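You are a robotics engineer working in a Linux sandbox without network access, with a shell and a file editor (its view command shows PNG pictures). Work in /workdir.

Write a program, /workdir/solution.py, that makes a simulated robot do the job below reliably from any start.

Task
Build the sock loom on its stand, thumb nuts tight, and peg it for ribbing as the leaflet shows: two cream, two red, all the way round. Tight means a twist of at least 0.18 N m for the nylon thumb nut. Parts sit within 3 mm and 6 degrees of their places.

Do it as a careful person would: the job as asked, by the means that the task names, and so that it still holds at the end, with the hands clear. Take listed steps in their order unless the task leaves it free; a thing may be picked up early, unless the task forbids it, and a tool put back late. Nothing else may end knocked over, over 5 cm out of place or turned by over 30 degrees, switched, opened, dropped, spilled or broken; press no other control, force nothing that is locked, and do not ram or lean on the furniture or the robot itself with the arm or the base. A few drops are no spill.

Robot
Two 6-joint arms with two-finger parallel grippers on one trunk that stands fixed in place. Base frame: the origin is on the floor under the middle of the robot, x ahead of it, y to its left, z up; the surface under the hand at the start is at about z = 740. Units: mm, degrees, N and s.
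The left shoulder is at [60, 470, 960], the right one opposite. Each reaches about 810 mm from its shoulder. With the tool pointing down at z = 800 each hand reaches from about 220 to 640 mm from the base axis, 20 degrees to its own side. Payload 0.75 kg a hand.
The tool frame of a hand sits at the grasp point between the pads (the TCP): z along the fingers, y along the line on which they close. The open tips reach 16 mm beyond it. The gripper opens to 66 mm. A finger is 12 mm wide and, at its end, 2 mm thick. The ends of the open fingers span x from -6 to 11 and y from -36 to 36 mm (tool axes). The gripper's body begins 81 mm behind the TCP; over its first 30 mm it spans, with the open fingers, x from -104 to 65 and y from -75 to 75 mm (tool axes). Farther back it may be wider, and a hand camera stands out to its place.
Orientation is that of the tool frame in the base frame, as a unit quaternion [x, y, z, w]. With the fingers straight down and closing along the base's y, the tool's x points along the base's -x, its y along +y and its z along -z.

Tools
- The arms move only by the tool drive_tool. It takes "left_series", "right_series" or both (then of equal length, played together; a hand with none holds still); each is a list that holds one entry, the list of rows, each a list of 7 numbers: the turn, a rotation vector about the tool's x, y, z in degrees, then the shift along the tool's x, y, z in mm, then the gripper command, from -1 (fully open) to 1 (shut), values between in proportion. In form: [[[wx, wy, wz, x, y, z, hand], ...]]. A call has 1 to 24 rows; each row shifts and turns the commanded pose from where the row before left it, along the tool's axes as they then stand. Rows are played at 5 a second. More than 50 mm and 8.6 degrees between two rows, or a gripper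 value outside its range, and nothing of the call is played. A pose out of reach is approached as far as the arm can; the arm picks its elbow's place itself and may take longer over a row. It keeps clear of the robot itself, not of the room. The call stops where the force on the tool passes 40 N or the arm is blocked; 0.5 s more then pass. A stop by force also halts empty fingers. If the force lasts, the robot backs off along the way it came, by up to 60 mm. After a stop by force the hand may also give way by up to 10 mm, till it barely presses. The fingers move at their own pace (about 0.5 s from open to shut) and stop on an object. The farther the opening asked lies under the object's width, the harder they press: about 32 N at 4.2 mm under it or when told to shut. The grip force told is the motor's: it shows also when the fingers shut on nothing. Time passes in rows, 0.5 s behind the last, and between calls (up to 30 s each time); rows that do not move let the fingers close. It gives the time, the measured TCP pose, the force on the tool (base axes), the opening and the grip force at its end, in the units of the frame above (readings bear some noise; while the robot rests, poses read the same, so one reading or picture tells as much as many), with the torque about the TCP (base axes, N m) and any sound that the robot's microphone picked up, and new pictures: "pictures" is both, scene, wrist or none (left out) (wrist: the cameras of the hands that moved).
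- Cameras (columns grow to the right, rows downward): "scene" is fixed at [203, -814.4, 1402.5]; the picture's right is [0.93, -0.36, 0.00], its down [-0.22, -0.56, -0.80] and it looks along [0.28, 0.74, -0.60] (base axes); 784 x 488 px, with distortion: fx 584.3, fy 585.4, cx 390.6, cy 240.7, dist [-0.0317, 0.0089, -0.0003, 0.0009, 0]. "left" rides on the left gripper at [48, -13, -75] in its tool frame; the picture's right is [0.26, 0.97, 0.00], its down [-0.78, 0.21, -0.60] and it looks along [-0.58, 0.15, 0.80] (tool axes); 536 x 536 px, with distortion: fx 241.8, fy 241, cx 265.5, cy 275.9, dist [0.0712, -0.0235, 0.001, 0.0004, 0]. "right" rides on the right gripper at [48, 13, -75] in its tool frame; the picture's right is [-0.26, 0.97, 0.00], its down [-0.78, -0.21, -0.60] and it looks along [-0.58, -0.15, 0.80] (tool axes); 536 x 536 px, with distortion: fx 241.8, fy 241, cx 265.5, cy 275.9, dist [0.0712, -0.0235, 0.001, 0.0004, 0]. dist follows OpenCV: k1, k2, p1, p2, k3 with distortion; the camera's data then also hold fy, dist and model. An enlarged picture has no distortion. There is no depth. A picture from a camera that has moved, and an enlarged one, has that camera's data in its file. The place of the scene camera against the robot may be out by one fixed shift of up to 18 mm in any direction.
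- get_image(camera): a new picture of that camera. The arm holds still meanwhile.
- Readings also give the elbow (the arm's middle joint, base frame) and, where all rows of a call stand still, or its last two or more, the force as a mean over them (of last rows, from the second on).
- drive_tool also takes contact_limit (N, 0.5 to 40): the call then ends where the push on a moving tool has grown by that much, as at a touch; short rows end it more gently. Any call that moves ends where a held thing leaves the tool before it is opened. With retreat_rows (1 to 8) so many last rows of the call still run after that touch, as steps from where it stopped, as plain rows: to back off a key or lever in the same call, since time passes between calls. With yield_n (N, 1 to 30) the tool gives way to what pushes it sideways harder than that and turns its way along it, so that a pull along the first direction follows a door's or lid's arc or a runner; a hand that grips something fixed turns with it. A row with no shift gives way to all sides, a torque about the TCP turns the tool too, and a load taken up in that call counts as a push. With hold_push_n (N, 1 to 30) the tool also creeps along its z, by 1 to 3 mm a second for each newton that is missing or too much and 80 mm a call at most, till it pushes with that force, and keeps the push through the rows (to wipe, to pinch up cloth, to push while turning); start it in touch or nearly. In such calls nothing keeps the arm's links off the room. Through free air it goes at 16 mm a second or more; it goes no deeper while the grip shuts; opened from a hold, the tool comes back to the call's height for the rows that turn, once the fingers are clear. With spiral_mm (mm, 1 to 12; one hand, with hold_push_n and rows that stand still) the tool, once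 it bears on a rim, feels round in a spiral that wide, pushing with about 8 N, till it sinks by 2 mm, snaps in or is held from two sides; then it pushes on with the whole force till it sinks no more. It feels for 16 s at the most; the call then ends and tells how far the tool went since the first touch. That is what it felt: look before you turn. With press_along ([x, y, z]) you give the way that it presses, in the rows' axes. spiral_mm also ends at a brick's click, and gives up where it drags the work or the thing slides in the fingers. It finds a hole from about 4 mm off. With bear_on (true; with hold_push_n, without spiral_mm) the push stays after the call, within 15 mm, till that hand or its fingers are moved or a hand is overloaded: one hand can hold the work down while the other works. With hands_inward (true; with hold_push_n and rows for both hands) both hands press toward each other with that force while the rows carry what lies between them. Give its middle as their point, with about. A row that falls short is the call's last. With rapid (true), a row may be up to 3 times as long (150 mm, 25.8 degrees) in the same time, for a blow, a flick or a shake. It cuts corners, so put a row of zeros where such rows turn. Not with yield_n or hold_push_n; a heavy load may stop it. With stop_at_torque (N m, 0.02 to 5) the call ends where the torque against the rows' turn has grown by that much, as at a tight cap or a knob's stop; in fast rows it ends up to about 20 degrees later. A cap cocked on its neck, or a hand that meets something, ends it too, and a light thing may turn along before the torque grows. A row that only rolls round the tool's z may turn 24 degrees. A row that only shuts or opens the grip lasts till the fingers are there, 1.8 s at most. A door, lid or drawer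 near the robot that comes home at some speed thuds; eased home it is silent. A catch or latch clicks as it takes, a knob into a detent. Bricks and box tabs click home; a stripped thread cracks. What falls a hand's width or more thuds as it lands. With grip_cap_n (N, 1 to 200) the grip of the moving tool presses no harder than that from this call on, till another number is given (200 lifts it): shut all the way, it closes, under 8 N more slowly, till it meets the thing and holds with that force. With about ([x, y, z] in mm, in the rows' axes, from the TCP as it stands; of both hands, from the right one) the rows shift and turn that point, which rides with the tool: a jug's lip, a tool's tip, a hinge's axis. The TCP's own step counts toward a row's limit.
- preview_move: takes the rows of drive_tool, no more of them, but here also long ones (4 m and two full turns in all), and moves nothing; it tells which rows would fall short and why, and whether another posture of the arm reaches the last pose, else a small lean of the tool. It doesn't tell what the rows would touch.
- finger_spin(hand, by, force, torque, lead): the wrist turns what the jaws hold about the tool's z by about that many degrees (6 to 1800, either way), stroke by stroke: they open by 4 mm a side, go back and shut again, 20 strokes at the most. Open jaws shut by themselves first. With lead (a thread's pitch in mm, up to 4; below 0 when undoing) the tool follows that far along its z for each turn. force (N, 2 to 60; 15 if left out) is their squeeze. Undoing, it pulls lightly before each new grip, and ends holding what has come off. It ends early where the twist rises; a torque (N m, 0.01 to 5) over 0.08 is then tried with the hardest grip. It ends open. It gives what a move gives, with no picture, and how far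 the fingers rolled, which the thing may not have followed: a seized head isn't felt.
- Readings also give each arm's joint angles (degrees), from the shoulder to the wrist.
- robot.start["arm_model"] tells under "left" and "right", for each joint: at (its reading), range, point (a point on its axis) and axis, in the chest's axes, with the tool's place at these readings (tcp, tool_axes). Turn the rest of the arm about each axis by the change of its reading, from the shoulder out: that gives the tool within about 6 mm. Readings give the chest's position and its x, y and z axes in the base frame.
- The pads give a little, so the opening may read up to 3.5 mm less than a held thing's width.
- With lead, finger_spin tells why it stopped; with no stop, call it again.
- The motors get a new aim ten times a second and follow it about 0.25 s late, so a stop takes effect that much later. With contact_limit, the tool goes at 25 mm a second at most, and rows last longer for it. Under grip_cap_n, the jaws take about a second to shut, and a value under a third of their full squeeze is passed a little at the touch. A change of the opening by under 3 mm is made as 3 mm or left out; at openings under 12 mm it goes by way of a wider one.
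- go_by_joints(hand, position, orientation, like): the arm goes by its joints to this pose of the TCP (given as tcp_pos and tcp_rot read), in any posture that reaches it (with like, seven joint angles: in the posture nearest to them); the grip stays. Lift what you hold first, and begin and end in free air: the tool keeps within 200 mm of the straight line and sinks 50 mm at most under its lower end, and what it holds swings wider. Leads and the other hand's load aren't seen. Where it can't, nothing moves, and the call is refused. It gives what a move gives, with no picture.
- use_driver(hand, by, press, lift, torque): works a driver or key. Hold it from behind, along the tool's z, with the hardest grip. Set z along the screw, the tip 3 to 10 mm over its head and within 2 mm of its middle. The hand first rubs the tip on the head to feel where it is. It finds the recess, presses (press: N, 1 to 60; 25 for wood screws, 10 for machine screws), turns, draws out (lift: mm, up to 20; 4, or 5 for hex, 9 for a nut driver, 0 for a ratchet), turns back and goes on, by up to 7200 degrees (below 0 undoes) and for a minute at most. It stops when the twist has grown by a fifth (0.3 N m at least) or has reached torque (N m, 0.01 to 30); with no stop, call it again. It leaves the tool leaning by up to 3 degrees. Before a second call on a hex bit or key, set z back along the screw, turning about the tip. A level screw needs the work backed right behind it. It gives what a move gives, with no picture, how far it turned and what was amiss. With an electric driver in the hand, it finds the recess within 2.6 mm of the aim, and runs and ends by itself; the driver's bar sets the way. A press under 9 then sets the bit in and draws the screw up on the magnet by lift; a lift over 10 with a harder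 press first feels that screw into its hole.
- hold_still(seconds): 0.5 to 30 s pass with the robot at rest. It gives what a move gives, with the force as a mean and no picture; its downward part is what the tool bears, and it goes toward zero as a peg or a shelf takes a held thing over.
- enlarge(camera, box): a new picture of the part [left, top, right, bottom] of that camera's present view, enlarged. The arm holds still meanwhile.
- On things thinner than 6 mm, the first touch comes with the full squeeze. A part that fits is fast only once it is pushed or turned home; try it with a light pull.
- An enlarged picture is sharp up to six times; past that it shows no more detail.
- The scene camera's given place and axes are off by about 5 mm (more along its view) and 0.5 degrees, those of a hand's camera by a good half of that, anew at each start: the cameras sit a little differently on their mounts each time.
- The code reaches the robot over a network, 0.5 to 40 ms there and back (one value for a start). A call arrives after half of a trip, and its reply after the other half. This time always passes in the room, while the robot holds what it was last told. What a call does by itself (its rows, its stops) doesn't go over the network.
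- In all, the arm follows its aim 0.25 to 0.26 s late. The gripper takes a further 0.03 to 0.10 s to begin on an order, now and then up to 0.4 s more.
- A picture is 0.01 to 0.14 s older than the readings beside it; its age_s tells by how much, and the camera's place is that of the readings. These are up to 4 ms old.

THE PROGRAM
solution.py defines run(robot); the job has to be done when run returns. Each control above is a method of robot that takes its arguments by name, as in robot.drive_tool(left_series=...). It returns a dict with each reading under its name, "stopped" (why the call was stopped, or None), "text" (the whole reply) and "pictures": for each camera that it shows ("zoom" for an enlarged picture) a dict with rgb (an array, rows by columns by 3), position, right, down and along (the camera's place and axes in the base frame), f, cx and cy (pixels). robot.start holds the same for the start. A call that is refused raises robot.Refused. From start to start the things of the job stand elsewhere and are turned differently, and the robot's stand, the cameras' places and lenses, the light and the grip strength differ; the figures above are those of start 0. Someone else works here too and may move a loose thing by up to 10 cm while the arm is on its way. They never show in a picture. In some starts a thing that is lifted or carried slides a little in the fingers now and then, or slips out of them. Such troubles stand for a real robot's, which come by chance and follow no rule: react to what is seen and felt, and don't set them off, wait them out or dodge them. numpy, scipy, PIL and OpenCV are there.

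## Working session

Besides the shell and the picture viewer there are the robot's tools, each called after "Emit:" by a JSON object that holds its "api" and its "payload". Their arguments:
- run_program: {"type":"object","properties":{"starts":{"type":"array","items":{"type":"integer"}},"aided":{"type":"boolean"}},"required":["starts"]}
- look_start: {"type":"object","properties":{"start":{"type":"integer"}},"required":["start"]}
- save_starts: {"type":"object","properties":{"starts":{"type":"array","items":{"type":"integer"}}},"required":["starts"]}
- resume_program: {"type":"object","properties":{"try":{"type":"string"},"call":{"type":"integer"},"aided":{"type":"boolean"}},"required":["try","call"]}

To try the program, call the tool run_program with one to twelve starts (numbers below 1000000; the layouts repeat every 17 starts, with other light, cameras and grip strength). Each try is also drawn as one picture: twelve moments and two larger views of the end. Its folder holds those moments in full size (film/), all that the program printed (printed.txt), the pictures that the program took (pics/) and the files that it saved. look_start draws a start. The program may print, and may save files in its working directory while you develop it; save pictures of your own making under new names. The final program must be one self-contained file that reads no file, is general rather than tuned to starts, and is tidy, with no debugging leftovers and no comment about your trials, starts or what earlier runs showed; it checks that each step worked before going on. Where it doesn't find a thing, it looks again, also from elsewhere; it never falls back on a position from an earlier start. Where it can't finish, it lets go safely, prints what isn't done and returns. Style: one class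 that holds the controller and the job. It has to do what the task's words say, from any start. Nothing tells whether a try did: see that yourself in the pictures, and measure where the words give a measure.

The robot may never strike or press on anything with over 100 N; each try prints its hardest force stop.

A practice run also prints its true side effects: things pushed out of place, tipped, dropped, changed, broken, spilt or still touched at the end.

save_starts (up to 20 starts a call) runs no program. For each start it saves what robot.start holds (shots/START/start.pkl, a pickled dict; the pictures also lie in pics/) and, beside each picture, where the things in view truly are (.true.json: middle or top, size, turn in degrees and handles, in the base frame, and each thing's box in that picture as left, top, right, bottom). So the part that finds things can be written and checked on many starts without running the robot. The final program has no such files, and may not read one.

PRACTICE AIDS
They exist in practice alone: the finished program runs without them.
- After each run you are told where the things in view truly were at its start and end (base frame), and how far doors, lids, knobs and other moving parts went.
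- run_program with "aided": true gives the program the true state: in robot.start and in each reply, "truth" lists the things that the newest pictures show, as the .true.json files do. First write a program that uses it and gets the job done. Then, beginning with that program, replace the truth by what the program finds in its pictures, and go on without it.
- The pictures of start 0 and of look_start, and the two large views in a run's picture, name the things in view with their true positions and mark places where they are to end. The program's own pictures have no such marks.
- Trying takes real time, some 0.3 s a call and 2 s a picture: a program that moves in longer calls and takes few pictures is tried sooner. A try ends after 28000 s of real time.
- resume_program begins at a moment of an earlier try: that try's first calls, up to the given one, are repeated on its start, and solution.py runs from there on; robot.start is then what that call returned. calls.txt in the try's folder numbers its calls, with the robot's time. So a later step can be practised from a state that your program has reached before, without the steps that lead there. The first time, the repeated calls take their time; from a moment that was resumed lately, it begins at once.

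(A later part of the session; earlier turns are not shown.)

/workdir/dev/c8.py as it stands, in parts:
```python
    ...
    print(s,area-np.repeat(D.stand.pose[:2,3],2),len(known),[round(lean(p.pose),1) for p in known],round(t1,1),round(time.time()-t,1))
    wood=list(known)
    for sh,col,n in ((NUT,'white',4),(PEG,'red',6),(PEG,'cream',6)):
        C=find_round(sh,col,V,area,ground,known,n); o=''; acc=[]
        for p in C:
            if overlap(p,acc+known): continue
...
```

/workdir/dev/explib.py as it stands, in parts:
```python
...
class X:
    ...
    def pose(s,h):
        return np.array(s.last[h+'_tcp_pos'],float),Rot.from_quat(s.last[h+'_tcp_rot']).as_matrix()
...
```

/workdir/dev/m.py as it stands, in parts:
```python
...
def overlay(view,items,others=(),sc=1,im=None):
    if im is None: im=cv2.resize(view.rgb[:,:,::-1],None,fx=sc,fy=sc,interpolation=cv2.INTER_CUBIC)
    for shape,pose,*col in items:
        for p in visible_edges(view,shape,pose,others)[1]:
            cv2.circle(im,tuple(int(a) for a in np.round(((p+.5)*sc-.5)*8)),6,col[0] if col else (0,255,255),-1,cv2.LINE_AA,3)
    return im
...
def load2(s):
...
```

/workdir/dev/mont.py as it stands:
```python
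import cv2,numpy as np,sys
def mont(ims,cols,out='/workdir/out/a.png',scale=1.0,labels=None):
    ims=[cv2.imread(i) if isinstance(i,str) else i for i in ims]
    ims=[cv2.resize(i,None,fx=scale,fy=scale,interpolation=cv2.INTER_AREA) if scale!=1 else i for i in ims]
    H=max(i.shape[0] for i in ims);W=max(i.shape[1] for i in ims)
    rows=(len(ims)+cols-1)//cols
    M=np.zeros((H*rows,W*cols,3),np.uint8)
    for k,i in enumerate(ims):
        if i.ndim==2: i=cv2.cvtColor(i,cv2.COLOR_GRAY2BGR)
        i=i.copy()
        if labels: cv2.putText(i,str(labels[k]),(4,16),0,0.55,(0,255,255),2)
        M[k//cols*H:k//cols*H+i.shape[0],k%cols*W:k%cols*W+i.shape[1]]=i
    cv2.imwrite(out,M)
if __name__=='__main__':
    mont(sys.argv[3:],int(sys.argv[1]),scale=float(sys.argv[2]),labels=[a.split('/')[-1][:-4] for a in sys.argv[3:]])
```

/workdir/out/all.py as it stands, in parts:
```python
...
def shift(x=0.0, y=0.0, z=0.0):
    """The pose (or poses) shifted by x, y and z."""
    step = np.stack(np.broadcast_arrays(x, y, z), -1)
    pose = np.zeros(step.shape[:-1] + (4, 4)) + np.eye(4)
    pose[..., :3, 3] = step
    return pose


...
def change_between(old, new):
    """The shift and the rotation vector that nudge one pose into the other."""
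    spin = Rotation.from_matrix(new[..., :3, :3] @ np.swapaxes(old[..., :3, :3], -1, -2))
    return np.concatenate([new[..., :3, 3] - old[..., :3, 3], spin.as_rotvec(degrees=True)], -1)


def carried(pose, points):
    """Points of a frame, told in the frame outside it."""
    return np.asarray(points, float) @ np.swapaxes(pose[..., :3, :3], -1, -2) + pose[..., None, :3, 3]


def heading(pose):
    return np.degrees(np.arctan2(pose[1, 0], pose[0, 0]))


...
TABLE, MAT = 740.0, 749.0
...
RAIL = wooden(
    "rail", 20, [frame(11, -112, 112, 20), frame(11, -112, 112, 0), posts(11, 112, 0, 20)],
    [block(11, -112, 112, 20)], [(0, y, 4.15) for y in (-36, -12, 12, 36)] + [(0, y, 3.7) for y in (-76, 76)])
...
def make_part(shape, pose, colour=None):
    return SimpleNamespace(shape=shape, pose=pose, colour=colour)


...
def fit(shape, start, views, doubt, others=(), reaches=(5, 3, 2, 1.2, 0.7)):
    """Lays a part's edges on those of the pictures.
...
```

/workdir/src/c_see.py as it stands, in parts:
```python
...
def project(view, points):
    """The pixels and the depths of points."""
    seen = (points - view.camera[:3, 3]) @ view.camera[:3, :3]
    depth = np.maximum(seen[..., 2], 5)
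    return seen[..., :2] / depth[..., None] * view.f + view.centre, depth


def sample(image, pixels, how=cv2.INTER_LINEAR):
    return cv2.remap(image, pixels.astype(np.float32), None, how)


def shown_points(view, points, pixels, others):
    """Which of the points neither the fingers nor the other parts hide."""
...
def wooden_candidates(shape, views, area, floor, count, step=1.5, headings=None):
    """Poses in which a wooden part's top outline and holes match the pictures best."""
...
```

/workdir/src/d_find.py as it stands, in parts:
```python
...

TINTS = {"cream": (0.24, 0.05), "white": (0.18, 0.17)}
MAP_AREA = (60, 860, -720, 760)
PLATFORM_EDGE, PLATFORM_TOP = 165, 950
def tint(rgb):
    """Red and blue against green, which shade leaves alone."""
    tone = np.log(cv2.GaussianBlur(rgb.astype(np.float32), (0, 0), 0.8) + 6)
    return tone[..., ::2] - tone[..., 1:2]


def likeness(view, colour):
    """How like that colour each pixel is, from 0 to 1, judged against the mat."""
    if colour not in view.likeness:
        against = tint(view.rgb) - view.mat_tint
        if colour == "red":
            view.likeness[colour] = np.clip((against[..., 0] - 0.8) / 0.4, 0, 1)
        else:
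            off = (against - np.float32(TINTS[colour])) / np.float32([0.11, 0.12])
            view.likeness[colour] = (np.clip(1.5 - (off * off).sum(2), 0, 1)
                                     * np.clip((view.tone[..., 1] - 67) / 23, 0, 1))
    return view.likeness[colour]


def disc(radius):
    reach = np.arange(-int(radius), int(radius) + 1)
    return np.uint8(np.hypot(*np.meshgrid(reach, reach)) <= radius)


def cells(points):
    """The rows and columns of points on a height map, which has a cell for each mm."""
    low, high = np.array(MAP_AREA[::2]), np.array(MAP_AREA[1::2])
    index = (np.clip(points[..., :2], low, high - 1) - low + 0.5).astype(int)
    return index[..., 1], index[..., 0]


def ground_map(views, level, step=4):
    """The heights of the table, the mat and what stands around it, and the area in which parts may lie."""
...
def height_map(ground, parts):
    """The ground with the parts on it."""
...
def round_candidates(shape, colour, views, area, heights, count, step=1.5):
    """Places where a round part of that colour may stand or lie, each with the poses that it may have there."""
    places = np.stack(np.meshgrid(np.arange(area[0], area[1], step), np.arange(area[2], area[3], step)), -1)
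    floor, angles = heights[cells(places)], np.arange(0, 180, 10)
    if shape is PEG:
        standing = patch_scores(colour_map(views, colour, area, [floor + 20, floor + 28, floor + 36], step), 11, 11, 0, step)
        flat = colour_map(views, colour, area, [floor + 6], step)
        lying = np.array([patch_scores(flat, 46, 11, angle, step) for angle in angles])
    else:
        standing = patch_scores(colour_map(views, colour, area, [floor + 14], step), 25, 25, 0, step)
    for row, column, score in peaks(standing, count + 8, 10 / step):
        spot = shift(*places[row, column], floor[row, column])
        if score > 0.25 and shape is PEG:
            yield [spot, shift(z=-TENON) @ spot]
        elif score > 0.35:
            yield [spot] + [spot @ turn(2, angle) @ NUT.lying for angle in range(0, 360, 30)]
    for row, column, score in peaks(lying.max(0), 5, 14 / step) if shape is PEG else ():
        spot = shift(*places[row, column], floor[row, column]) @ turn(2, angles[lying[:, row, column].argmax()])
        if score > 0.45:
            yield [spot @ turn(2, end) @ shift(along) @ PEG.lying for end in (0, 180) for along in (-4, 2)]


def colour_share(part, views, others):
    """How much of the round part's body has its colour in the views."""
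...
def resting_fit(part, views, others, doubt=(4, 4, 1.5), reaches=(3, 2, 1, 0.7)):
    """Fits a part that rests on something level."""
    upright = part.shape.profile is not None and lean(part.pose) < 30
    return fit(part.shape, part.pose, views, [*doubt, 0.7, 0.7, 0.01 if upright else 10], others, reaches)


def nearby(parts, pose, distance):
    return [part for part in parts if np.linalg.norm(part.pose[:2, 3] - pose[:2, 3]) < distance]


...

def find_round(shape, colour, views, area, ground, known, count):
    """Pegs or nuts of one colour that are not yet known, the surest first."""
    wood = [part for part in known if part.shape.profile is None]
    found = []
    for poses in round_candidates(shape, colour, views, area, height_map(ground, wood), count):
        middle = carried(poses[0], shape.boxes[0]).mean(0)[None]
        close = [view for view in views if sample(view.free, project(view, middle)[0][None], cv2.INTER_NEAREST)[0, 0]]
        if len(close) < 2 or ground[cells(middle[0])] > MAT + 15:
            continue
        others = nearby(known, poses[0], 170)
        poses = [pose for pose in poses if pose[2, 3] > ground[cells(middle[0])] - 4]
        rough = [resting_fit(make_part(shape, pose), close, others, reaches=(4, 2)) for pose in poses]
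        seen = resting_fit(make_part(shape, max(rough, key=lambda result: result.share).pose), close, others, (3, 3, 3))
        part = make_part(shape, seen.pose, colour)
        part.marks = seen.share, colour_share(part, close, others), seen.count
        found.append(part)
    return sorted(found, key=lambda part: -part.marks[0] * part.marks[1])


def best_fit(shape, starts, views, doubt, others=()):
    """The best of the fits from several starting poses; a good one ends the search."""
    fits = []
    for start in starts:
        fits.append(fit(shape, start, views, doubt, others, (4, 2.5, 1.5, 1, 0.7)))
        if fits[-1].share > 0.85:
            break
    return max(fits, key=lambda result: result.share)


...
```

View /workdir/start0/pics/000_scene.png

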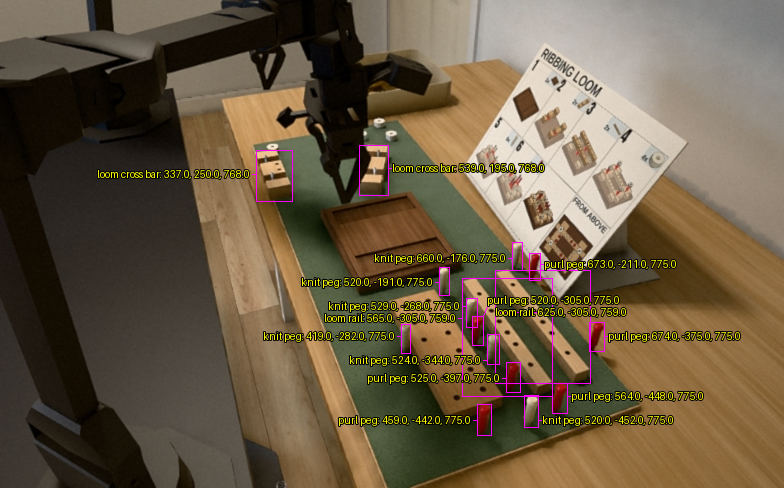

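```bash
cd /workdir; export OMP_NUM_THREADS=1 OPENBLAS_NUM_THREADS=1; (python3 dev/c8.py 0 1 2 3 4 5 > out/s1.txt 2>&1 &  python3 dev/c8.py 7 8 9 10 11 16 > out/s2.txt 2>&1; wait); cat out/s1.txt out/s2.txt
```

```text
0 [-192.94  319.28 -589.46  588.48] 6 [np.float64(0.0), np.float64(1.0), np.float64(1.5), np.float64(0.6), np.float64(0.3), np.float64(0.3)] 0.9 10.7
   white  82/74?(618,407) 87/67?(624,337) 77/69?(558,360) 67/78?(354,367) 55/80L:k6z-13 58/72L:k5z-13 29/95L?(575,530) 30/79L?(704,-245) 14.9
   red  83/100:p0z2 77/99:p0z2 76/100:p0z1 75/100:p0z3 68/97:p1z3 64/99:p1z1 50/69L?(594,-442) 46/67:p11z-1 41/73:p9z-1 45/61L:p12z-26 41/51:p10z0 30/46?(704,-360) 19.5
   cream  79/87:k0z2 49/100L?(293,-401) 76/58:k0z2 35/100?(294,-433) 36/95?(293,-209) 31/100?(293,-403) 32/91L?(293,-350) 31/94?(292,-185) 30/95?(316,375) 28/96?(293,-222) 43/56:k3z1 24/97?(293,-196) 33/62?(320,110) 21/95?(292,1) 23.5
1 [-185.64  310.36 -586.98  589.02] 6 [np.float64(0.0), np.float64(0.3), np.float64(0.6), np.float64(0.5), np.float64(0.2), np.float64(0.2)] 0.5 9.5
   white  88/99?(472,435) 88/99?(580,462) 85/97?(534,496) 81/96?(348,469) 39/87L?(690,346) 12/100L?(677,104) 10/100L?(675,73) 13.9
   red  88/100:p0z0 84/99:p1z-0 80/99:p0z1 80/97:p1z0 81/93:p1z-0 86/81:p0z1 52/75L:p4z-22 44/48:p12z-0 37/57?(528,-349) 39/49L?(632,-241) 41/45?(587,-260) 40/43:p11z-0 27/43?(634,-240) 18.3
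   cream  81/97:k1z-1 80/93:k0z1 86/74:k0z0 77/74:k0z1 41/87?(571,457) 44/75?(533,488) 31/89?(342,465) 25/97?(668,-13) 22/99L?(675,16) 23.4
2 [-189.34  315.85 -588.45  587.39] 6 [np.float64(0.0), np.float64(0.9), np.float64(0.6), np.float64(1.4), np.float64(0.4), np.float64(0.2)] 0.6 11.0
   white  95/100?(397,375) 93/100?(588,414) 92/100?(638,451) 88/100?(501,367) 58/80L?(757,-151) 8/97L?(742,-0) 14.0
   red  70/98:p1z2 68/100:p1z1 68/99:p0z2 67/100:p1z2 67/97:p1z-3 65/98:p0z1 52/76L?(666,-151) 52/69L?(545,-222) 54/66L:p8z-21 47/69:p8z1 39/58?(668,-152) 46/44:p11z-0 47/43:p11z-3 45/39:p12z4 19.1
   cream  40/86L?(368,211) 34/100L?(441,302) 40/82L?(562,298) 41/72?(444,-406) 36/82?(563,-344) 31/92:k5z-0 29/74?(366,218) 29/70?(487,234) 34/56?(329,401) 23.9
3 [-186.16  309.84 -584.22  587.78] 6 [np.float64(0.0), np.float64(0.3), np.float64(1.2), np.float64(0.5), np.float64(0.4), np.float64(0.6)] 0.8 11.5
   white  89/100?(588,415) 82/100?(393,366) 74/100?(297,364) 73/100?(668,424) 25/100L?(675,216) 15.4
   red  79/100:p1z1 76/100:p1z1 78/97:p0z1 83/91:p1z1 80/90:p0z1 85/75:p0z1 57/58L?(537,-401) 45/63:p12z-1 46/60L?(620,-150) 47/53:p10z-0 41/54?(536,-401) 38/44?(622,-151) 36/32?(632,-151) 31/34?(647,-261) 20.4
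   cream  74/98:k0z1 76/95:k1z1 72/63:k1z2 71/60:k0z0 37/87?(267,420) 50/61L?(549,-364) 45/67:k1z-6 23/94?(744,597) 23/89L?(582,322) 21/83L?(579,257) 25/61?(573,263) 17/88?(267,401) 31/43?(645,-290) 20/56?(269,155) 25.4
4 [-190.45  314.42 -586.64  536.02] 6 [np.float64(0.0), np.float64(0.4), np.float64(0.6), np.float64(0.4), np.float64(0.3), np.float64(0.0)] 0.8 11.4
   white  97/100?(604,408) 96/100?(332,424) 91/100?(405,444) 53/100L?(688,22) 51/94L?(703,-86) 14.2
   red  79/98:p0z0 75/97:p1z0 73/100:p1z-3 71/100:p1z-0 68/98:p1z1 54/95:p2z-5 47/77L?(500,-352) 40/69:p11z-3 45/52:p11z1 41/54:p12z-1 17.9
   cream  77/99L:k1z-0 82/86:k1z1 78/71:k0z-0 43/96:k4z-2 43/75L?(639,-131) 31/86:k6z15 31/59?(621,-126) 38/46?(481,-195) 30/54?(631,-128) 21.9
5 [-183.74  312.26 -584.35  587.65] 6 [np.float64(0.0), np.float64(0.5), np.float64(0.9), np.float64(0.5), np.float64(0.2), np.float64(0.3)] 0.7 10.3
   white  86/100?(436,376) 84/100?(571,461) 80/100?(376,376) 78/100?(336,392) 36/100L?(673,-181) 24/100L?(698,217) 16/100L?(678,-35) 16/100L?(678,-21) 13.9
   red  83/100:p0z1 84/95:p1z1 77/100:p0z1 77/98:p0z1 64/100:p1z1 71/90:p0z1 42/67:p11z0 46/57L?(635,-315) 45/59L?(628,-239) 47/51:p10z-0 41/44:p11z-2 34/45?(635,-315) 35/34?(630,-240) 18.0
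   cream  83/100:k0z1 76/100L:k1z1 82/82:k0z1 61/100:k1z1 76/69:k0z1 77/68:k0z1 19/63?(270,402) 22.0
7 [-187.14  312.86 -584.15  583.85] 6 [np.float64(0.0), np.float64(0.5), np.float64(1.3), np.float64(1.2), np.float64(0.2), np.float64(0.3)] 0.9 11.6
   white  91/100?(604,451) 81/100?(554,473) 80/100?(417,465) 70/94?(360,454) 42/96?(660,-205) 14/96L?(672,-34) 13/95L?(668,-60) 17.6
   red  73/100:p0z1 72/99:p0z1 71/91:p0z1 66/94:p0z1 69/90:p0z1 58/100:p0z1 50/58L:p11z-27 41/61?(597,-158) 38/62:p10z-11 42/51:p10z-1 36/58?(624,-173) 40/47:p12z-0 45/36:p11z-1 20.8
   cream  80/82:k1z1 62/87:k0z2 71/74:k0z1 67/73:k0z1 42/76:k3z-1 39/74L?(746,-218) 30/87?(289,351) 17/79?(404,354) 18/20?(243,213) 24.4
8 [-190.8   316.75 -588.38  588.2 ] 6 [np.float64(0.0), np.float64(0.6), np.float64(1.2), np.float64(1.0), np.float64(0.1), np.float64(0.7)] 0.5 9.1
   white  87/100?(335,464) 86/100?(578,560) 76/100?(502,473) 75/100?(564,464) 36/97?(659,-32) 8/100L?(672,129) 12.7
   red  72/100:p0z2 69/100:p0z1 65/98:p0z1 65/98:p1z1 64/92:p0z1 64/91:p0z1 36/65:p8z-1 40/56L:p10z-20 35/55:p11z-3 30/62:p11z-8 25/48:p10z19 18.0
   cream  94/100L:k2z-4 81/100:k0z1 81/100:k0z1 80/100L:k1z1 69/100:k0z1 74/77:k0z1 41/56?(728,-48) 31/69:k8z16 37/54?(746,-50) 32/64:k8z1 18/83?(374,-370) 21.8
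9 [-191.81  315.87 -589.54  588.54] 6 [np.float64(0.0), np.float64(0.5), np.float64(0.6), np.float64(1.3), np.float64(0.1), np.float64(0.4)] 0.7 9.9
   white  92/100?(517,345) 89/100?(558,399) 86/100?(309,342) 43/98?(483,425) 43/77L?(475,418) 39/81L?(636,-248) 16/100L?(635,-78) 13/100L?(633,-98) 14.5
   red  79/97:p0z0 76/98:p0z1 75/94:p0z1 81/82:p0z0 46/97:p2z1 42/97:p5z-1 46/61:p12z-2 33/61:p8z1 38/50:p10z-2 18.9
   cream  80/100:k0z1 79/100:k0z-0 78/98:k0z-0 72/84:k0z1 43/100L?(287,279) 45/89:k4z-4 41/90:k3z-1 30/68L?(190,376) 21/97?(219,108) 27/74?(193,-407) 21/86?(216,391) 23.1
10 [-185.84  310.16 -585.23  586.77] 5 [np.float64(0.0), np.float64(0.5), np.float64(1.0), np.float64(0.6), np.float64(0.2)] 0.7 19.2
   white  83/99L?(640,383) 81/100?(496,416) 80/100?(553,442) 75/100?(507,361) 43/98L?(681,-178) 26/94L?(668,226) 10/100L?(671,-52) 10/100L?(669,-4) 22.6
   red  74/97:p0z1 62/98:p1z3 60/99:p1z3 61/93:p1z2 49/99:p1z2 49/100:p1z2 42/75L:p11z-20 39/54?(596,-191) 32/46L:p7z-7 37/39:p11z-2 27.2
   cream  77/100:k1z2 69/91:k0z1 42/100:k1z-1 46/89:k3z1 44/76L?(631,-131) 43/75:k3z2 42/78?(546,435) 39/80?(487,412) 38/77?(734,-187) 36/78?(743,-189) 33/78?(723,-187) 37/63?(635,-130) 29/77?(268,418) 23/93L?(670,-129) 27/61?(269,398) 32.8
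11 [-186.23  309.77 -584.45  587.55] 6 [np.float64(0.0), np.float64(0.4), np.float64(0.7), np.float64(0.8), np.float64(0.1), np.float64(0.1)] 0.8 11.0
   white  92/94?(454,327) 87/96?(409,330) 32/100L?(521,526) 29/98L?(526,547) 36/74L?(518,507) 43/54L:k5z-12 15.0
   red  76/100:p1z2 74/99L:p0z0 76/96:p1z2 70/100:p0z2 71/99:p0z1 73/95:p1z1 46/65L?(610,-369) 44/50:p11z-1 35/45?(338,-272) 34/45?(315,-252) 29/47?(610,-323) 38/33?(314,-272) 25/26?(623,-315) 19.2
   cream  80/100L:k1z1 75/78:k0z2 78/72:k0z2 73/68:k0z2 40/95L?(542,208) 38/87?(596,-95) 33/98?(264,373) 35/80?(495,-335) 27/90:k6z1 26/89?(266,107) 28/79?(264,356) 33/64L?(251,374) 14/95?(533,542) 23.9
16 [-189.58  314.92 -586.57  588.17] 6 [np.float64(0.0), np.float64(0.2), np.float64(1.1), np.float64(0.8), np.float64(0.3), np.float64(0.1)] 0.7 10.8
   white  89/97?(461,317) 89/96?(404,277) 83/99?(547,368) 78/98?(542,298) 41/74L?(670,-302) 26/100L?(649,-188) 12/100L?(647,-158) 12/100L?(642,-127) 15.1
   red  81/98:p0z1 79/96:p0z2 73/100:p0z1 76/95:p1z1 70/99L:p2z-2 71/96:p0z0 54/57L:p11z-22 43/68:p8z20 38/69?(434,-544) 44/57?(432,-535) 53/44?(441,-345) 37/62?(440,-569) 55/40:p9z1 36/46?(465,-488) 19.2
   cream  81/99:k0z1 78/100:k0z0 77/98:k1z1 37/92:k2z-1 29/100?(224,58) 27/100?(222,309) 25/100?(222,339) 22.7
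```

```bash
cd /workdir; cat > dev/f1.py <<'E'
exec(open('/workdir/dev/m.py').read())
def stats(V,body,others):
    A=[]
    for v in V:
        px=project(v,body)[0]; k=shown_points(v,body,px,others)
        if len(k):
            t=sample(tint(v.rgb),px[None])[0]-v.mat_tint
            g=v.tone[...,1]; m=np.linalg.norm(tint(v.rgb)-v.mat_tint,axis=2)<.12
            ref=np.median(g[m]) if m.sum()>500 else np.nan
            A.append(np.c_[t[:,0]-t[:,1],t.sum(1),sample(v.tone,px[None])[0][:,1]/ref,sample(v.tone,px[None])[0][:,1]][k])
    A=np.vstack(A); return np.nanpercentile(A,[15,50,85],axis=0)
def f(P): return ' '.join('%.2f/%.2f/%.2f'%tuple(c) for c in P.T[:3])+' %d'%P[1,3]
for s in map(int,sys.argv[1:]):
    D=load2(s); V=D.V; print(s,V[0].mat_tint,V[-1].mat_tint)
    B=[carried(shift(*t['xy'],t['centre'][2]-26.5),[(0,0,z) for z in range(12,51,3)]) for t in D.T if t['name']=='knit peg' and t['centre'][2]>760]
    print('  cream',f(stats(V,np.vstack(B),D.parts)))
    print('  rail ',f(stats(V,np.vstack([carried(p.pose,[(8,y,20) for y in range(-100,101,10)]) for p in D.parts[2:4]]),[])))
    print('  bar  ',f(stats(V,np.vstack([carried(p.pose,[(x,y,29) for y in (-65,-55,0,55,65) for x in (-12,0)]) for p in D.parts[4:6]]),[])))
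E
export OMP_NUM_THREADS=1 OPENBLAS_NUM_THREADS=1; (python3 dev/f1.py 0 1 2 3 4 5 > out/s1.txt 2>&1 &  python3 dev/f1.py 7 8 9 10 11 16 > out/s2.txt 2>&1; wait); cat out/s1.txt out/s2.txt
cat > dev/f2.py <<'E'
exec(open('/workdir/dev/m.py').read())
ims=[]
for s in (0,2,4,10):
    D=load2(s); V=[v for v in D.V if v.hand=='right']; ims+=[V[k].rgb[:,:,::-1] for k in (2,3)]
mont(ims,4,scale=.6)
E
python3 dev/f2.py
```

```text
0 [-0.06 -0.41] [-0.12 -0.32]
  cream -0.04/0.04/0.22 0.25/0.31/0.34 1.07/1.50/1.98 199
  rail  0.31/0.34/0.44 0.26/0.32/0.33 1.11/1.59/1.82 207
  bar   0.21/0.23/0.25 0.39/0.40/0.41 1.61/1.66/1.72 214
1 [-0.22 -0.13] [-0.23 -0.12]
  cream 0.20/0.27/0.50 0.16/0.20/0.25 0.96/1.18/1.85 170
  rail  0.40/0.42/0.52 0.20/0.26/0.27 0.99/1.55/1.84 232
  bar   0.28/0.34/0.38 0.23/0.28/0.30 1.54/1.59/1.70 252
2 [-0.13 -0.26] [-0.11 -0.27]
  cream -0.06/-0.01/0.07 0.27/0.31/0.33 1.17/1.38/1.81 172
  rail  0.33/0.35/0.41 0.26/0.30/0.31 1.19/1.70/1.84 208
  bar   0.27/0.30/0.32 0.30/0.33/0.33 1.61/1.69/1.75 231
3 [-0.14 -0.18] [-0.07 -0.2 ]
  cream 0.16/0.23/0.34 0.13/0.19/0.22 0.92/1.16/1.81 162
  rail  0.34/0.37/0.52 0.20/0.24/0.26 1.02/1.56/1.67 220
  bar   0.29/0.31/0.37 0.28/0.30/0.30 1.33/1.45/1.53 216
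4 [-0.15 -0.21] [-0.19 -0.17]
  cream 0.19/0.26/0.41 0.17/0.24/0.27 0.89/1.14/1.82 128
  rail  0.39/0.42/0.61 0.21/0.29/0.30 0.94/1.56/1.87 179
  bar   0.35/0.37/0.38 0.31/0.32/0.33 1.34/1.56/1.64 202
5 [-0.16 -0.23] [-0.15 -0.23]
  cream 0.10/0.17/0.28 0.18/0.26/0.28 0.92/1.35/2.01 174
  rail  0.36/0.38/0.47 0.25/0.29/0.31 1.10/1.62/1.83 210
  bar   0.29/0.32/0.35 0.32/0.33/0.34 1.49/1.58/1.65 227
7 [-0.07 -0.19] [-0.06 -0.19]
  cream 0.11/0.22/0.32 0.14/0.19/0.22 0.90/1.20/1.66 191
  rail  0.25/0.31/0.48 0.18/0.22/0.26 0.99/1.39/1.56 222
  bar   0.19/0.22/0.24 0.26/0.28/0.29 1.34/1.36/1.42 236
8 [-0.14 -0.15] [-0.13 -0.15]
  cream 0.14/0.18/0.25 0.21/0.24/0.25 0.95/1.16/1.75 143
  rail  0.38/0.40/0.45 0.24/0.26/0.27 1.21/1.64/1.84 201
  bar   0.34/0.37/0.38 0.29/0.30/0.30 1.47/1.59/1.69 204
9 [-0.12 -0.21] [-0.11 -0.21]
  cream 0.12/0.16/0.26 0.19/0.24/0.26 0.92/1.23/1.89 156
  rail  0.35/0.38/0.52 0.20/0.27/0.28 0.95/1.57/1.74 203
  bar   0.24/0.30/0.38 0.27/0.30/0.33 1.17/1.54/1.62 221
10 [-0.17 -0.16] [-0.2  -0.13]
  cream 0.16/0.21/0.35 0.16/0.22/0.24 0.91/1.20/1.82 172
  rail  0.39/0.41/0.47 0.24/0.26/0.27 1.16/1.62/1.72 223
  bar   0.34/0.36/0.37 0.29/0.30/0.31 1.46/1.52/1.62 223
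11 [-0.08 -0.33] [-0.1  -0.29]
  cream -0.02/0.08/0.17 0.26/0.31/0.34 1.00/1.45/2.06 177
  rail  0.29/0.32/0.35 0.30/0.32/0.33 1.31/1.68/1.81 201
  bar   0.21/0.23/0.25 0.36/0.38/0.39 1.63/1.67/1.75 199
16 [-0.17 -0.28] [-0.16 -0.25]
  cream 0.12/0.17/0.36 0.18/0.27/0.30 0.92/1.22/1.93 155
  rail  0.32/0.35/0.45 0.26/0.31/0.32 1.21/1.66/1.77 218
  bar   0.25/0.28/0.34 0.32/0.35/0.37 1.32/1.57/1.63 232
```

View /workdir/out/a.png

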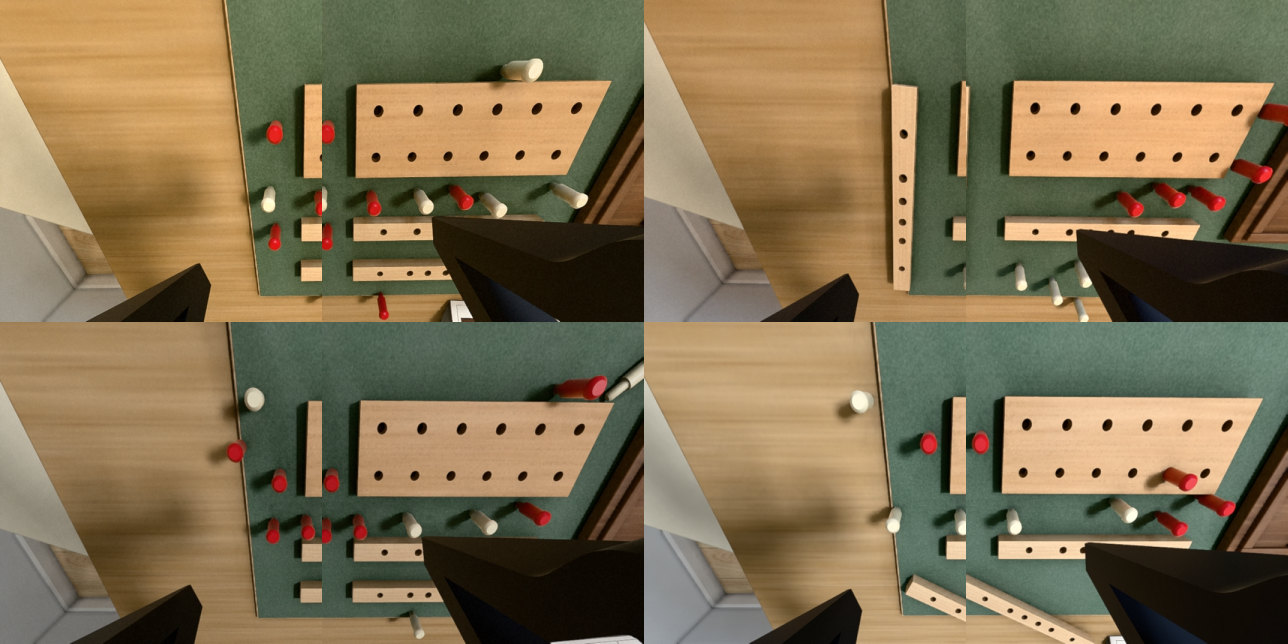

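```bash
cd /workdir; python3 - <<'E'
import re
s=open('src/d_find.py').read()
s=s.replace('''TINTS = {"cream": (0.24, 0.05), "white": (0.18, 0.17)}
''','')
a=s.index('def likeness'); b=s.index('def disc')
s=s[:a]+'''def tints_at(view, points, others=()):
    """The tints, against the mat, of those points that the view shows."""
    pixels = project(view, points)[0]
    return sample(tint(view.rgb), pixels[None])[0, shown_points(view, points, pixels, others)] - view.mat_tint


def likeness(view, colour):
    """How like that colour each pixel is, from 0 to 1.  Pale is neither green, dark, nor as warm as the wood."""
    if colour not in view.likeness:
        red, blue = np.moveaxis(tint(view.rgb) - view.mat_tint, -1, 0)
        signs = [(red - 0.8) / 0.4] if colour == "red" else [
            (red + blue - 0.07) / 0.08, (view.wood_warmth - 0.02 - red + blue) / 0.08, (view.tone[..., 1] - 67) / 23]
        view.likeness[colour] = np.float32(np.clip(signs, 0, 1).prod(0))
    return view.likeness[colour]


'''+s[b:]
s=s.replace('''[floor + 20, floor + 28, floor + 36]''','''[floor + 28, floor + 40, floor + 50]''')
a=s.index('def find_round'); b=s.index('def best_fit')
s=s[:a]+'''def find_round(shape, colour, views, area, ground, known, count):
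    """Up to that many pegs or nuts of one colour that are not yet known."""
    wood = [part for part in known if part.shape.profile is None]
    found = []
    for poses in round_candidates(shape, colour, views, area, height_map(ground, wood), count):
        middle = carried(poses[0], shape.boxes[0]).mean(0)[None]
        close = [view for view in views if sample(view.free, project(view, middle)[0][None], cv2.INTER_NEAREST)[0, 0]]
        if len(close) < 2 or ground[cells(middle[0])] > MAT + 15:
            continue
        others = nearby(known, poses[0], 170)
        poses = [pose for pose in poses if pose[2, 3] > ground[cells(middle[0])] - 4]
        rough = [resting_fit(make_part(shape, pose), close, others, reaches=(4, 2)) for pose in poses]
        seen = resting_fit(make_part(shape, max(rough, key=lambda result: result.share).pose), close, others, (3, 3, 3))
        part = make_part(shape, seen.pose, colour)
        part.marks = seen.share, colour_share(part, close, others), seen.count
        found.append(part)
    return sorted(found, key=lambda part: -part.marks[0] * part.marks[1])


'''+s[b:]
open('src/d_find.py','w').write(s)
s=open('dev/c8.py').read()
s=s.replace("'white'","'pale'").replace("'cream'","'pale'")
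s=s.replace("    wood=list(known)\n","""    wood=list(known)
    W=np.vstack([tints_at(v,carried(p.pose,[(8,y,p.shape.level) for y in (-68,-56,-20,0,20,56,68)]),[]) for v in V for p in known[2:]]); w=np.median(W@[1,-1]); print('   warmth',w)
    for v in V: v.wood_warmth=w
""")
open('dev/c8.py','w').write(s)
E
export OMP_NUM_THREADS=1 OPENBLAS_NUM_THREADS=1; (python3 dev/c8.py 0 1 2 3 4 5 > out/s1.txt 2>&1 &  python3 dev/c8.py 7 8 9 10 11 16 > out/s2.txt 2>&1; wait); cat out/s1.txt out/s2.txt | sed 's/np.float64//g' | cut -c1-200
```

```text
0 [-192.94  319.28 -589.46  588.48] 6 [(0.0), (1.0), (1.5), (0.6), (0.3), (0.3)] 0.7 8.9
   warmth 0.3121962547302246
   pale  87/100?(624,337) 82/100?(618,407) 77/100?(558,360) 67/100?(354,367) 58/77L:k5z-13 35/100L?(706,-245) 34/100L?(572,523) 28/96L?(727,155) 20/100L?(711,-25) 14/100L?(710,-88) 12.9
   red  83/100:p0z2 76/100:p0z1 76/99:p0z2 75/100:p0z3 68/97:p1z3 64/99:p1z1 63/66:p8z-9 49/75:p9z2 50/69L?(594,-442) 52/66:p9z1 45/61L:p12z-26 46/60:p10z2 45/58?(660,-198) 17.1
   pale  75/100:k0z2 76/79:k0z3 77/77:k0z2 70/73:k0z2 48/100:k2z4 42/100:k4z-0 42/88?(752,-262) 41/86?(762,-264) 35/100?(777,-263) 35/100?(352,376) 38/85L?(293,-415) 26/100?(349,325) 31/71?(316,374) 2
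1 [-185.64  310.36 -586.98  589.02] 6 [(0.0), (0.3), (0.6), (0.5), (0.2), (0.2)] 0.6 9.8
   warmth 0.4032275527715683
   pale  88/100?(472,435) 88/100?(580,462) 85/100?(534,496) 81/100?(348,469) 36/100L?(692,351) 18/100L?(673,68) 12/100L?(677,104) 15.0
   red  87/100:p0z0 84/99:p1z-0 80/99:p0z1 80/98:p1z0 81/93:p1z-0 85/81:p0z1 52/75L:p4z-22 45/64:p8z0 40/68:p12z-3 41/59:p9z-1 39/49L?(632,-241) 41/45?(587,-260) 40/42?(586,-222) 19.3
   pale  81/100:k0z1 81/98:k1z-1 84/81:k0z0 44/78?(339,475) 78/43:k0z1 40/83:k3z16 35/86?(742,363) 34/88?(348,476) 22/100L?(675,16) 43/40:k2z-2 22.4
2 [-189.34  315.85 -588.45  587.39] 6 [(0.0), (0.9), (0.6), (1.4), (0.4), (0.2)] 0.7 8.3
   warmth 0.33319634199142456
   pale  95/100?(397,375) 93/100?(588,414) 92/100?(638,451) 88/100?(501,367) 22/100L?(747,-37) 21/100L?(740,42) 11/100L?(740,-3) 10.9
   red  70/98:p1z2 68/100:p1z1 68/99:p0z2 67/100:p1z2 65/98:p0z1 60/97:p1z-0 52/76L?(666,-151) 52/69L?(545,-222) 54/66L:p8z-21 56/53:p8z1 44/62:p9z-1 41/58:p10z1 41/39?(634,-144) 42/32?(642,-166) 15.1
   pale  81/100:k0z2 76/98:k1z2 73/100:k0z2 71/100:k0z2 71/100:k0z2 67/100:k0z2 35/86?(305,-388) 27/93?(306,-398) 24/100L?(754,-104) 38/57?(679,-236) 26/62?(308,-343) 18/85?(308,-374) 18.3
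3 [-186.16  309.84 -584.22  587.78] 6 [(0.0), (0.3), (1.2), (0.5), (0.4), (0.6)] 0.5 7.8
   warmth 0.33883628249168396
   pale  89/100?(588,415) 82/100?(393,366) 73/100?(668,424) 72/100?(297,364) 55/100L?(674,424) 37/98L?(297,372) 14/100L?(672,-21) 11.2
   red  79/100:p1z1 76/100:p1z1 78/97:p0z1 82/90:p1z1 78/90:p0z1 85/75:p0z1 57/58L?(537,-401) 45/72:p11z2 45/68:p8z0 46/60L?(620,-150) 47/43?(616,-260) 40/48?(509,-398) 35/48?(614,-237) 40/21?(580,-14
   pale  75/100:k0z0 76/89:k1z1 61/100L?(743,-199) 76/76:k1z1 75/75:k0z0 83/60:k0z2 38/100?(744,-198) 72/49:k1z2 21/6?(613,188) 17.2
4 [-190.45  314.42 -586.64  536.02] 6 [(0.0), (0.4), (0.6), (0.4), (0.3), (0.0)] 0.7 9.2
   warmth 0.4004455655813217
   pale  97/100?(604,408) 96/100?(332,424) 91/100?(405,444) 53/100L?(688,22) 46/100L?(703,-87) 43/81L?(344,-63) 19/100L?(676,91) 13.0
   red  79/98:p0z0 75/97:p1z0 71/100:p1z-0 76/90:p0z1 68/98:p1z1 61/99:p2z-10 47/77L?(500,-352) 16.9
   pale  78/99L:k1z-0 82/94:k1z1 72/82:k0z0 78/74:k0z-0 76/58:k0z0 81/50:k0z0 40/100?(724,338) 38/93?(733,344) 35/100L?(697,-56) 43/76L?(639,-131) 30/94?(751,345) 31/88:k6z18 38/54?(582,-115) 38/38?(6
5 [-183.74  312.26 -584.35  587.65] 6 [(0.0), (0.5), (0.9), (0.5), (0.2), (0.3)] 0.7 9.4
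   warmth 0.35571184754371643
   pale  86/100?(436,376) 84/100?(571,461) 80/100?(376,376) 78/100?(336,392) 52/100L?(697,223) 45/94L?(578,466) 38/100L?(672,-181) 17/100L?(677,-34) 11/100L?(681,-14) 13.3
   red  83/100:p0z1 84/95:p1z1 77/100:p0z1 76/98:p0z1 72/89:p0z1 64/100:p1z1 51/60:p8z0 47/61?(601,-220) 46/57L?(635,-315) 45/59L?(628,-239) 42/57:p10z1 48/45:p8z-1 52/10?(583,-209) 43/12?(584,-331) 1
   pale  83/100:k0z1 76/99L:k1z1 82/85:k0z1 66/100:k1z1 76/70:k0z1 77/69:k0z1 51/100?(747,-200) 42/100L?(754,-201) 40/100?(674,-181) 39/100?(729,-198) 34/100?(738,-200) 28/100L?(672,-125) 25/78?(682,2
7 [-187.14  312.86 -584.15  583.85] 6 [(0.0), (0.5), (1.3), (1.2), (0.2), (0.3)] 0.8 8.7
   warmth 0.26312442123889923
   pale  91/100?(604,451) 81/100?(554,473) 80/100?(417,465) 71/100?(360,454) 42/98?(660,-205) 15/100L?(668,-85) 14/100L?(672,-34) 13/100L?(668,-60) 15.2
   red  73/100:p0z1 72/99:p0z1 71/91:p0z1 66/94:p0z1 67/90:p0z2 58/100:p0z1 50/58L:p11z-27 37/56?(596,-158) 38/53?(626,-174) 44/20?(579,-149) 18.2
   pale  79/55:k1z1 62/65:k0z1 67/57:k0z1 64/56:k2z-1 68/47:k1z1 31/92?(543,468) 30/82?(406,471) 67/35:k0z1 28/85?(357,461) 16/100L?(662,-159) 21.6
8 [-190.8   316.75 -588.38  588.2 ] 6 [(0.0), (0.6), (1.2), (1.0), (0.1), (0.7)] 0.7 9.5
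   warmth 0.381057433784008
   pale  87/100?(335,464) 86/100?(578,560) 76/100?(502,473) 75/100?(564,464) 53/80L:k9z-15 48/77L?(375,-367) 46/77L?(323,-211) 44/63L?(656,-35) 12/100L?(673,142) 10/100L?(668,102) 13.7
   red  71/100:p0z2 69/100:p0z1 65/98:p0z1 65/98:p1z1 64/91:p0z1 35/84:p6z13 36/81:p4z10 40/56L:p10z-20 28/34?(447,-101) 16/31?(402,-252) 17.5
   pale  95/100L:k2z-4 81/100:k0z1 81/100:k0z1 80/100L:k1z1 69/100:k0z1 42/95:k4z4 38/100?(736,-48) 37/100?(746,-50) 30/100L?(662,-21) 32/80?(373,-365) 33/62?(432,279) 29/67:k6z16 24/52?(581,-126) 21.
9 [-191.81  315.87 -589.54  588.54] 6 [(0.0), (0.5), (0.6), (1.3), (0.1), (0.4)] 0.6 8.3
   warmth 0.35244275629520416
   pale  91/100?(517,345) 86/100?(309,342) 56/99L?(555,396) 45/93?(480,423) 42/97L?(564,399) 42/89L?(484,429) 41/90L?(636,-249) 16/100L?(635,-78) 13/88?(294,282) 11/100L?(633,-98) 10/97L?(292,267) 12.
   red  87/92:p0z0 79/97:p0z0 82/92:p0z-0 76/98:p0z1 75/94:p0z1 80/82:p0z0 45/55:p10z1 35/31?(382,-341) 15.3
   pale  80/100:k0z1 79/97:k0z-0 78/95:k0z-0 84/80:k0z0 75/83:k0z0 68/83:k1z1 41/100?(689,-264) 41/100?(700,-263) 36/100L?(706,-266) 26/86?(217,374) 20/80?(293,292) 3/100L?(642,-110) 17.9
10 [-185.84  310.16 -585.23  586.77] 5 [(0.0), (0.5), (1.0), (0.6), (0.2)] 0.5 15.8
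   warmth 0.37127965688705444
   pale  83/100L?(640,383) 81/100?(496,416) 80/100?(553,442) 76/100?(507,361) 36/77L?(676,-175) 17/100L?(676,-60) 10/100L?(668,-13) 19.5
   red  73/97:p0z1 62/98:p1z3 60/99:p1z3 61/93:p1z2 54/100:p1z2 50/99:p1z2 42/75L:p11z-20 39/65:p10z-1 40/59:p9z-1 32/46L:p7z-7 36/26?(448,-176) 30/24?(430,-221) 18/19?(390,-353) 23.5
   pale  74/98:k1z2 68/90:k0z1 57/100:k1z1 41/100?(743,-187) 45/89:k3z0 35/100?(732,-187) 32/100?(721,-186) 43/74:k3z2 43/73L?(636,-131) 41/68?(600,-129) 23/100L?(670,-129) 27.7
11 [-186.23  309.77 -584.45  587.55] 6 [(0.0), (0.4), (0.7), (0.8), (0.1), (0.1)] 0.7 9.6
   warmth 0.28693851828575134
   pale  94/100?(562,368) 93/100?(454,327) 86/100?(409,330) 75/98?(621,369) 55/100L?(615,370) 37/100L?(523,526) 36/100L?(518,515) 47/77L?(325,-339) 46/77L:k5z-13 29/100L?(523,546) 14.3
   red  76/100:p1z2 74/99L:p0z0 75/96:p1z2 70/100:p0z2 71/99:p0z1 73/95:p1z1 46/65L?(610,-369) 38/53:p11z1 38/50:p8z1 38/45:p9z0 40/39?(315,-249) 36/41?(327,-250) 36/34?(575,-357) 37/33?(583,-316) 18/
Traceback (most recent call last):
  File "/workdir/dev/c8.py", line 12, in <module>
    C=find_round(sh,col,V,area,ground,known,n); o=''; acc=[]
  File "/workdir/out/all.py", line 597, in find_round
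    seen = resting_fit(make_part(shape, max(rough, key=lambda result: result.share).pose), close, others, (3, 3, 3))
                                        ~~~^^^^^^^^^^^^^^^^^^^^^^^^^^^^^^^^^^^^^^^^
ValueError: max() iterable argument is empty
```

```bash
cd /workdir; cat > dev/f3.py <<'E'
exec(open('/workdir/dev/m.py').read())
D=load2(10); V=D.V; z=D.stand.pose[2,3]+.7
print([(t['name'],t['centre'],t['xy'],t.get('turn')) for t in D.T if 'rail' in t['name']])
ground,area=ground_map(V,z); known=[D.stand]
for pose,sc in wooden_candidates(RAIL,V,area,z,9,2,np.arange(0,180,3.)):
    seen=fit(RAIL,pose,V,[5,5,3,2,2,3],known,(4,2.5,1.5,1)); print(pose[:3,3],round(heading(pose)),round(sc,2),round(seen.share,2),seen.count,change_between(pose,seen.pose))
for p in D.parts[2:4]:
    seen=fit(RAIL,p.pose,V,[5,5,3,2,2,3],known,(4,2.5,1.5,1)); print(p.pose[:3,3],seen.share,seen.count,[round(fit(RAIL,seen.pose,[v],[5,5,3,2,2,3],known,(4,2.5,1.5,1)).share,2) for v in V[16:]])
ims=[overlay(v,[(RAIL,p.pose) for p in D.parts[2:4]]) for v in V[16:]]
mont([ims[k] for k in (3,5,6,7,8,10)],3,scale=.8)
E
python3 dev/f3.py
```

```text
[('loom rail', [515.0, -255.0, 759.0], array([ 512.43, -257.75]), None), ('loom rail', [622.0, -317.0, 759.0], array([ 619.17, -320.  ]), None)]
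[ 512.   -258.    748.11] 0 0.86 0.6 1430 [ 0.27  0.5   2.12 -0.05 -0.6  -0.16]
[ 620.   -320.    748.11] 150 0.79 0.75 1812 [-0.35  0.18  1.36 -0.18 -0.96  0.32]
[ 512.   -234.    748.11] 0 0.61 0.41 941 [ 0.4   0.43  1.75 -0.5  -0.45 -0.31]
[ 512.   -282.    748.11] 0 0.6 0.42 1047 [ 0.21  0.33  2.1  -0.42 -0.54 -0.3 ]
[ 608.   -340.    748.11] 150 0.54 0.6 1505 [ 0.07 -0.6   0.87  0.28 -1.31  0.64]
[ 632.   -300.    748.11] 150 0.53 0.58 1362 [-0.46  1.07  1.53 -0.08 -1.04  0.38]
[ 512.   -218.    748.11] 0 0.52 0.4 910 [ 0.45  0.37  1.79 -0.21 -0.8  -0.08]
[ 512.   -298.    748.11] 0 0.51 0.43 1073 [ 0.25  0.61  1.9  -0.46 -0.41 -0.35]
[ 512.   -268.    748.11] 0 0.5 0.43 1045 [ 0.52  1.43  1.41 -0.83 -0.44 -0.46]
[ 512.13 -257.61  750.  ] 0.6076696165191741 1442 [np.float64(0.96), np.float64(0.97), np.float64(0.96), np.float64(0.98), np.float64(0.92), np.float64(0.97), np.float64(0.78), np.float64(0.98), np.float64(0.99), 0.0, np.float64(0.97), 0.0, np.float64(0.95), 0.0, np.float64(0.85), np.float64(0.82)]
[ 619.42 -320.09  749.37] 0.7515527950310559 1815 [0.0, 0.0, np.float64(0.97), np.float64(0.99), np.float64(0.98), np.float64(1.0), np.float64(0.99), np.float64(0.99), np.float64(0.99), 0.0, np.float64(1.0), 0.0, np.float64(0.98), 0.0, 0.0, 0.0]
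```

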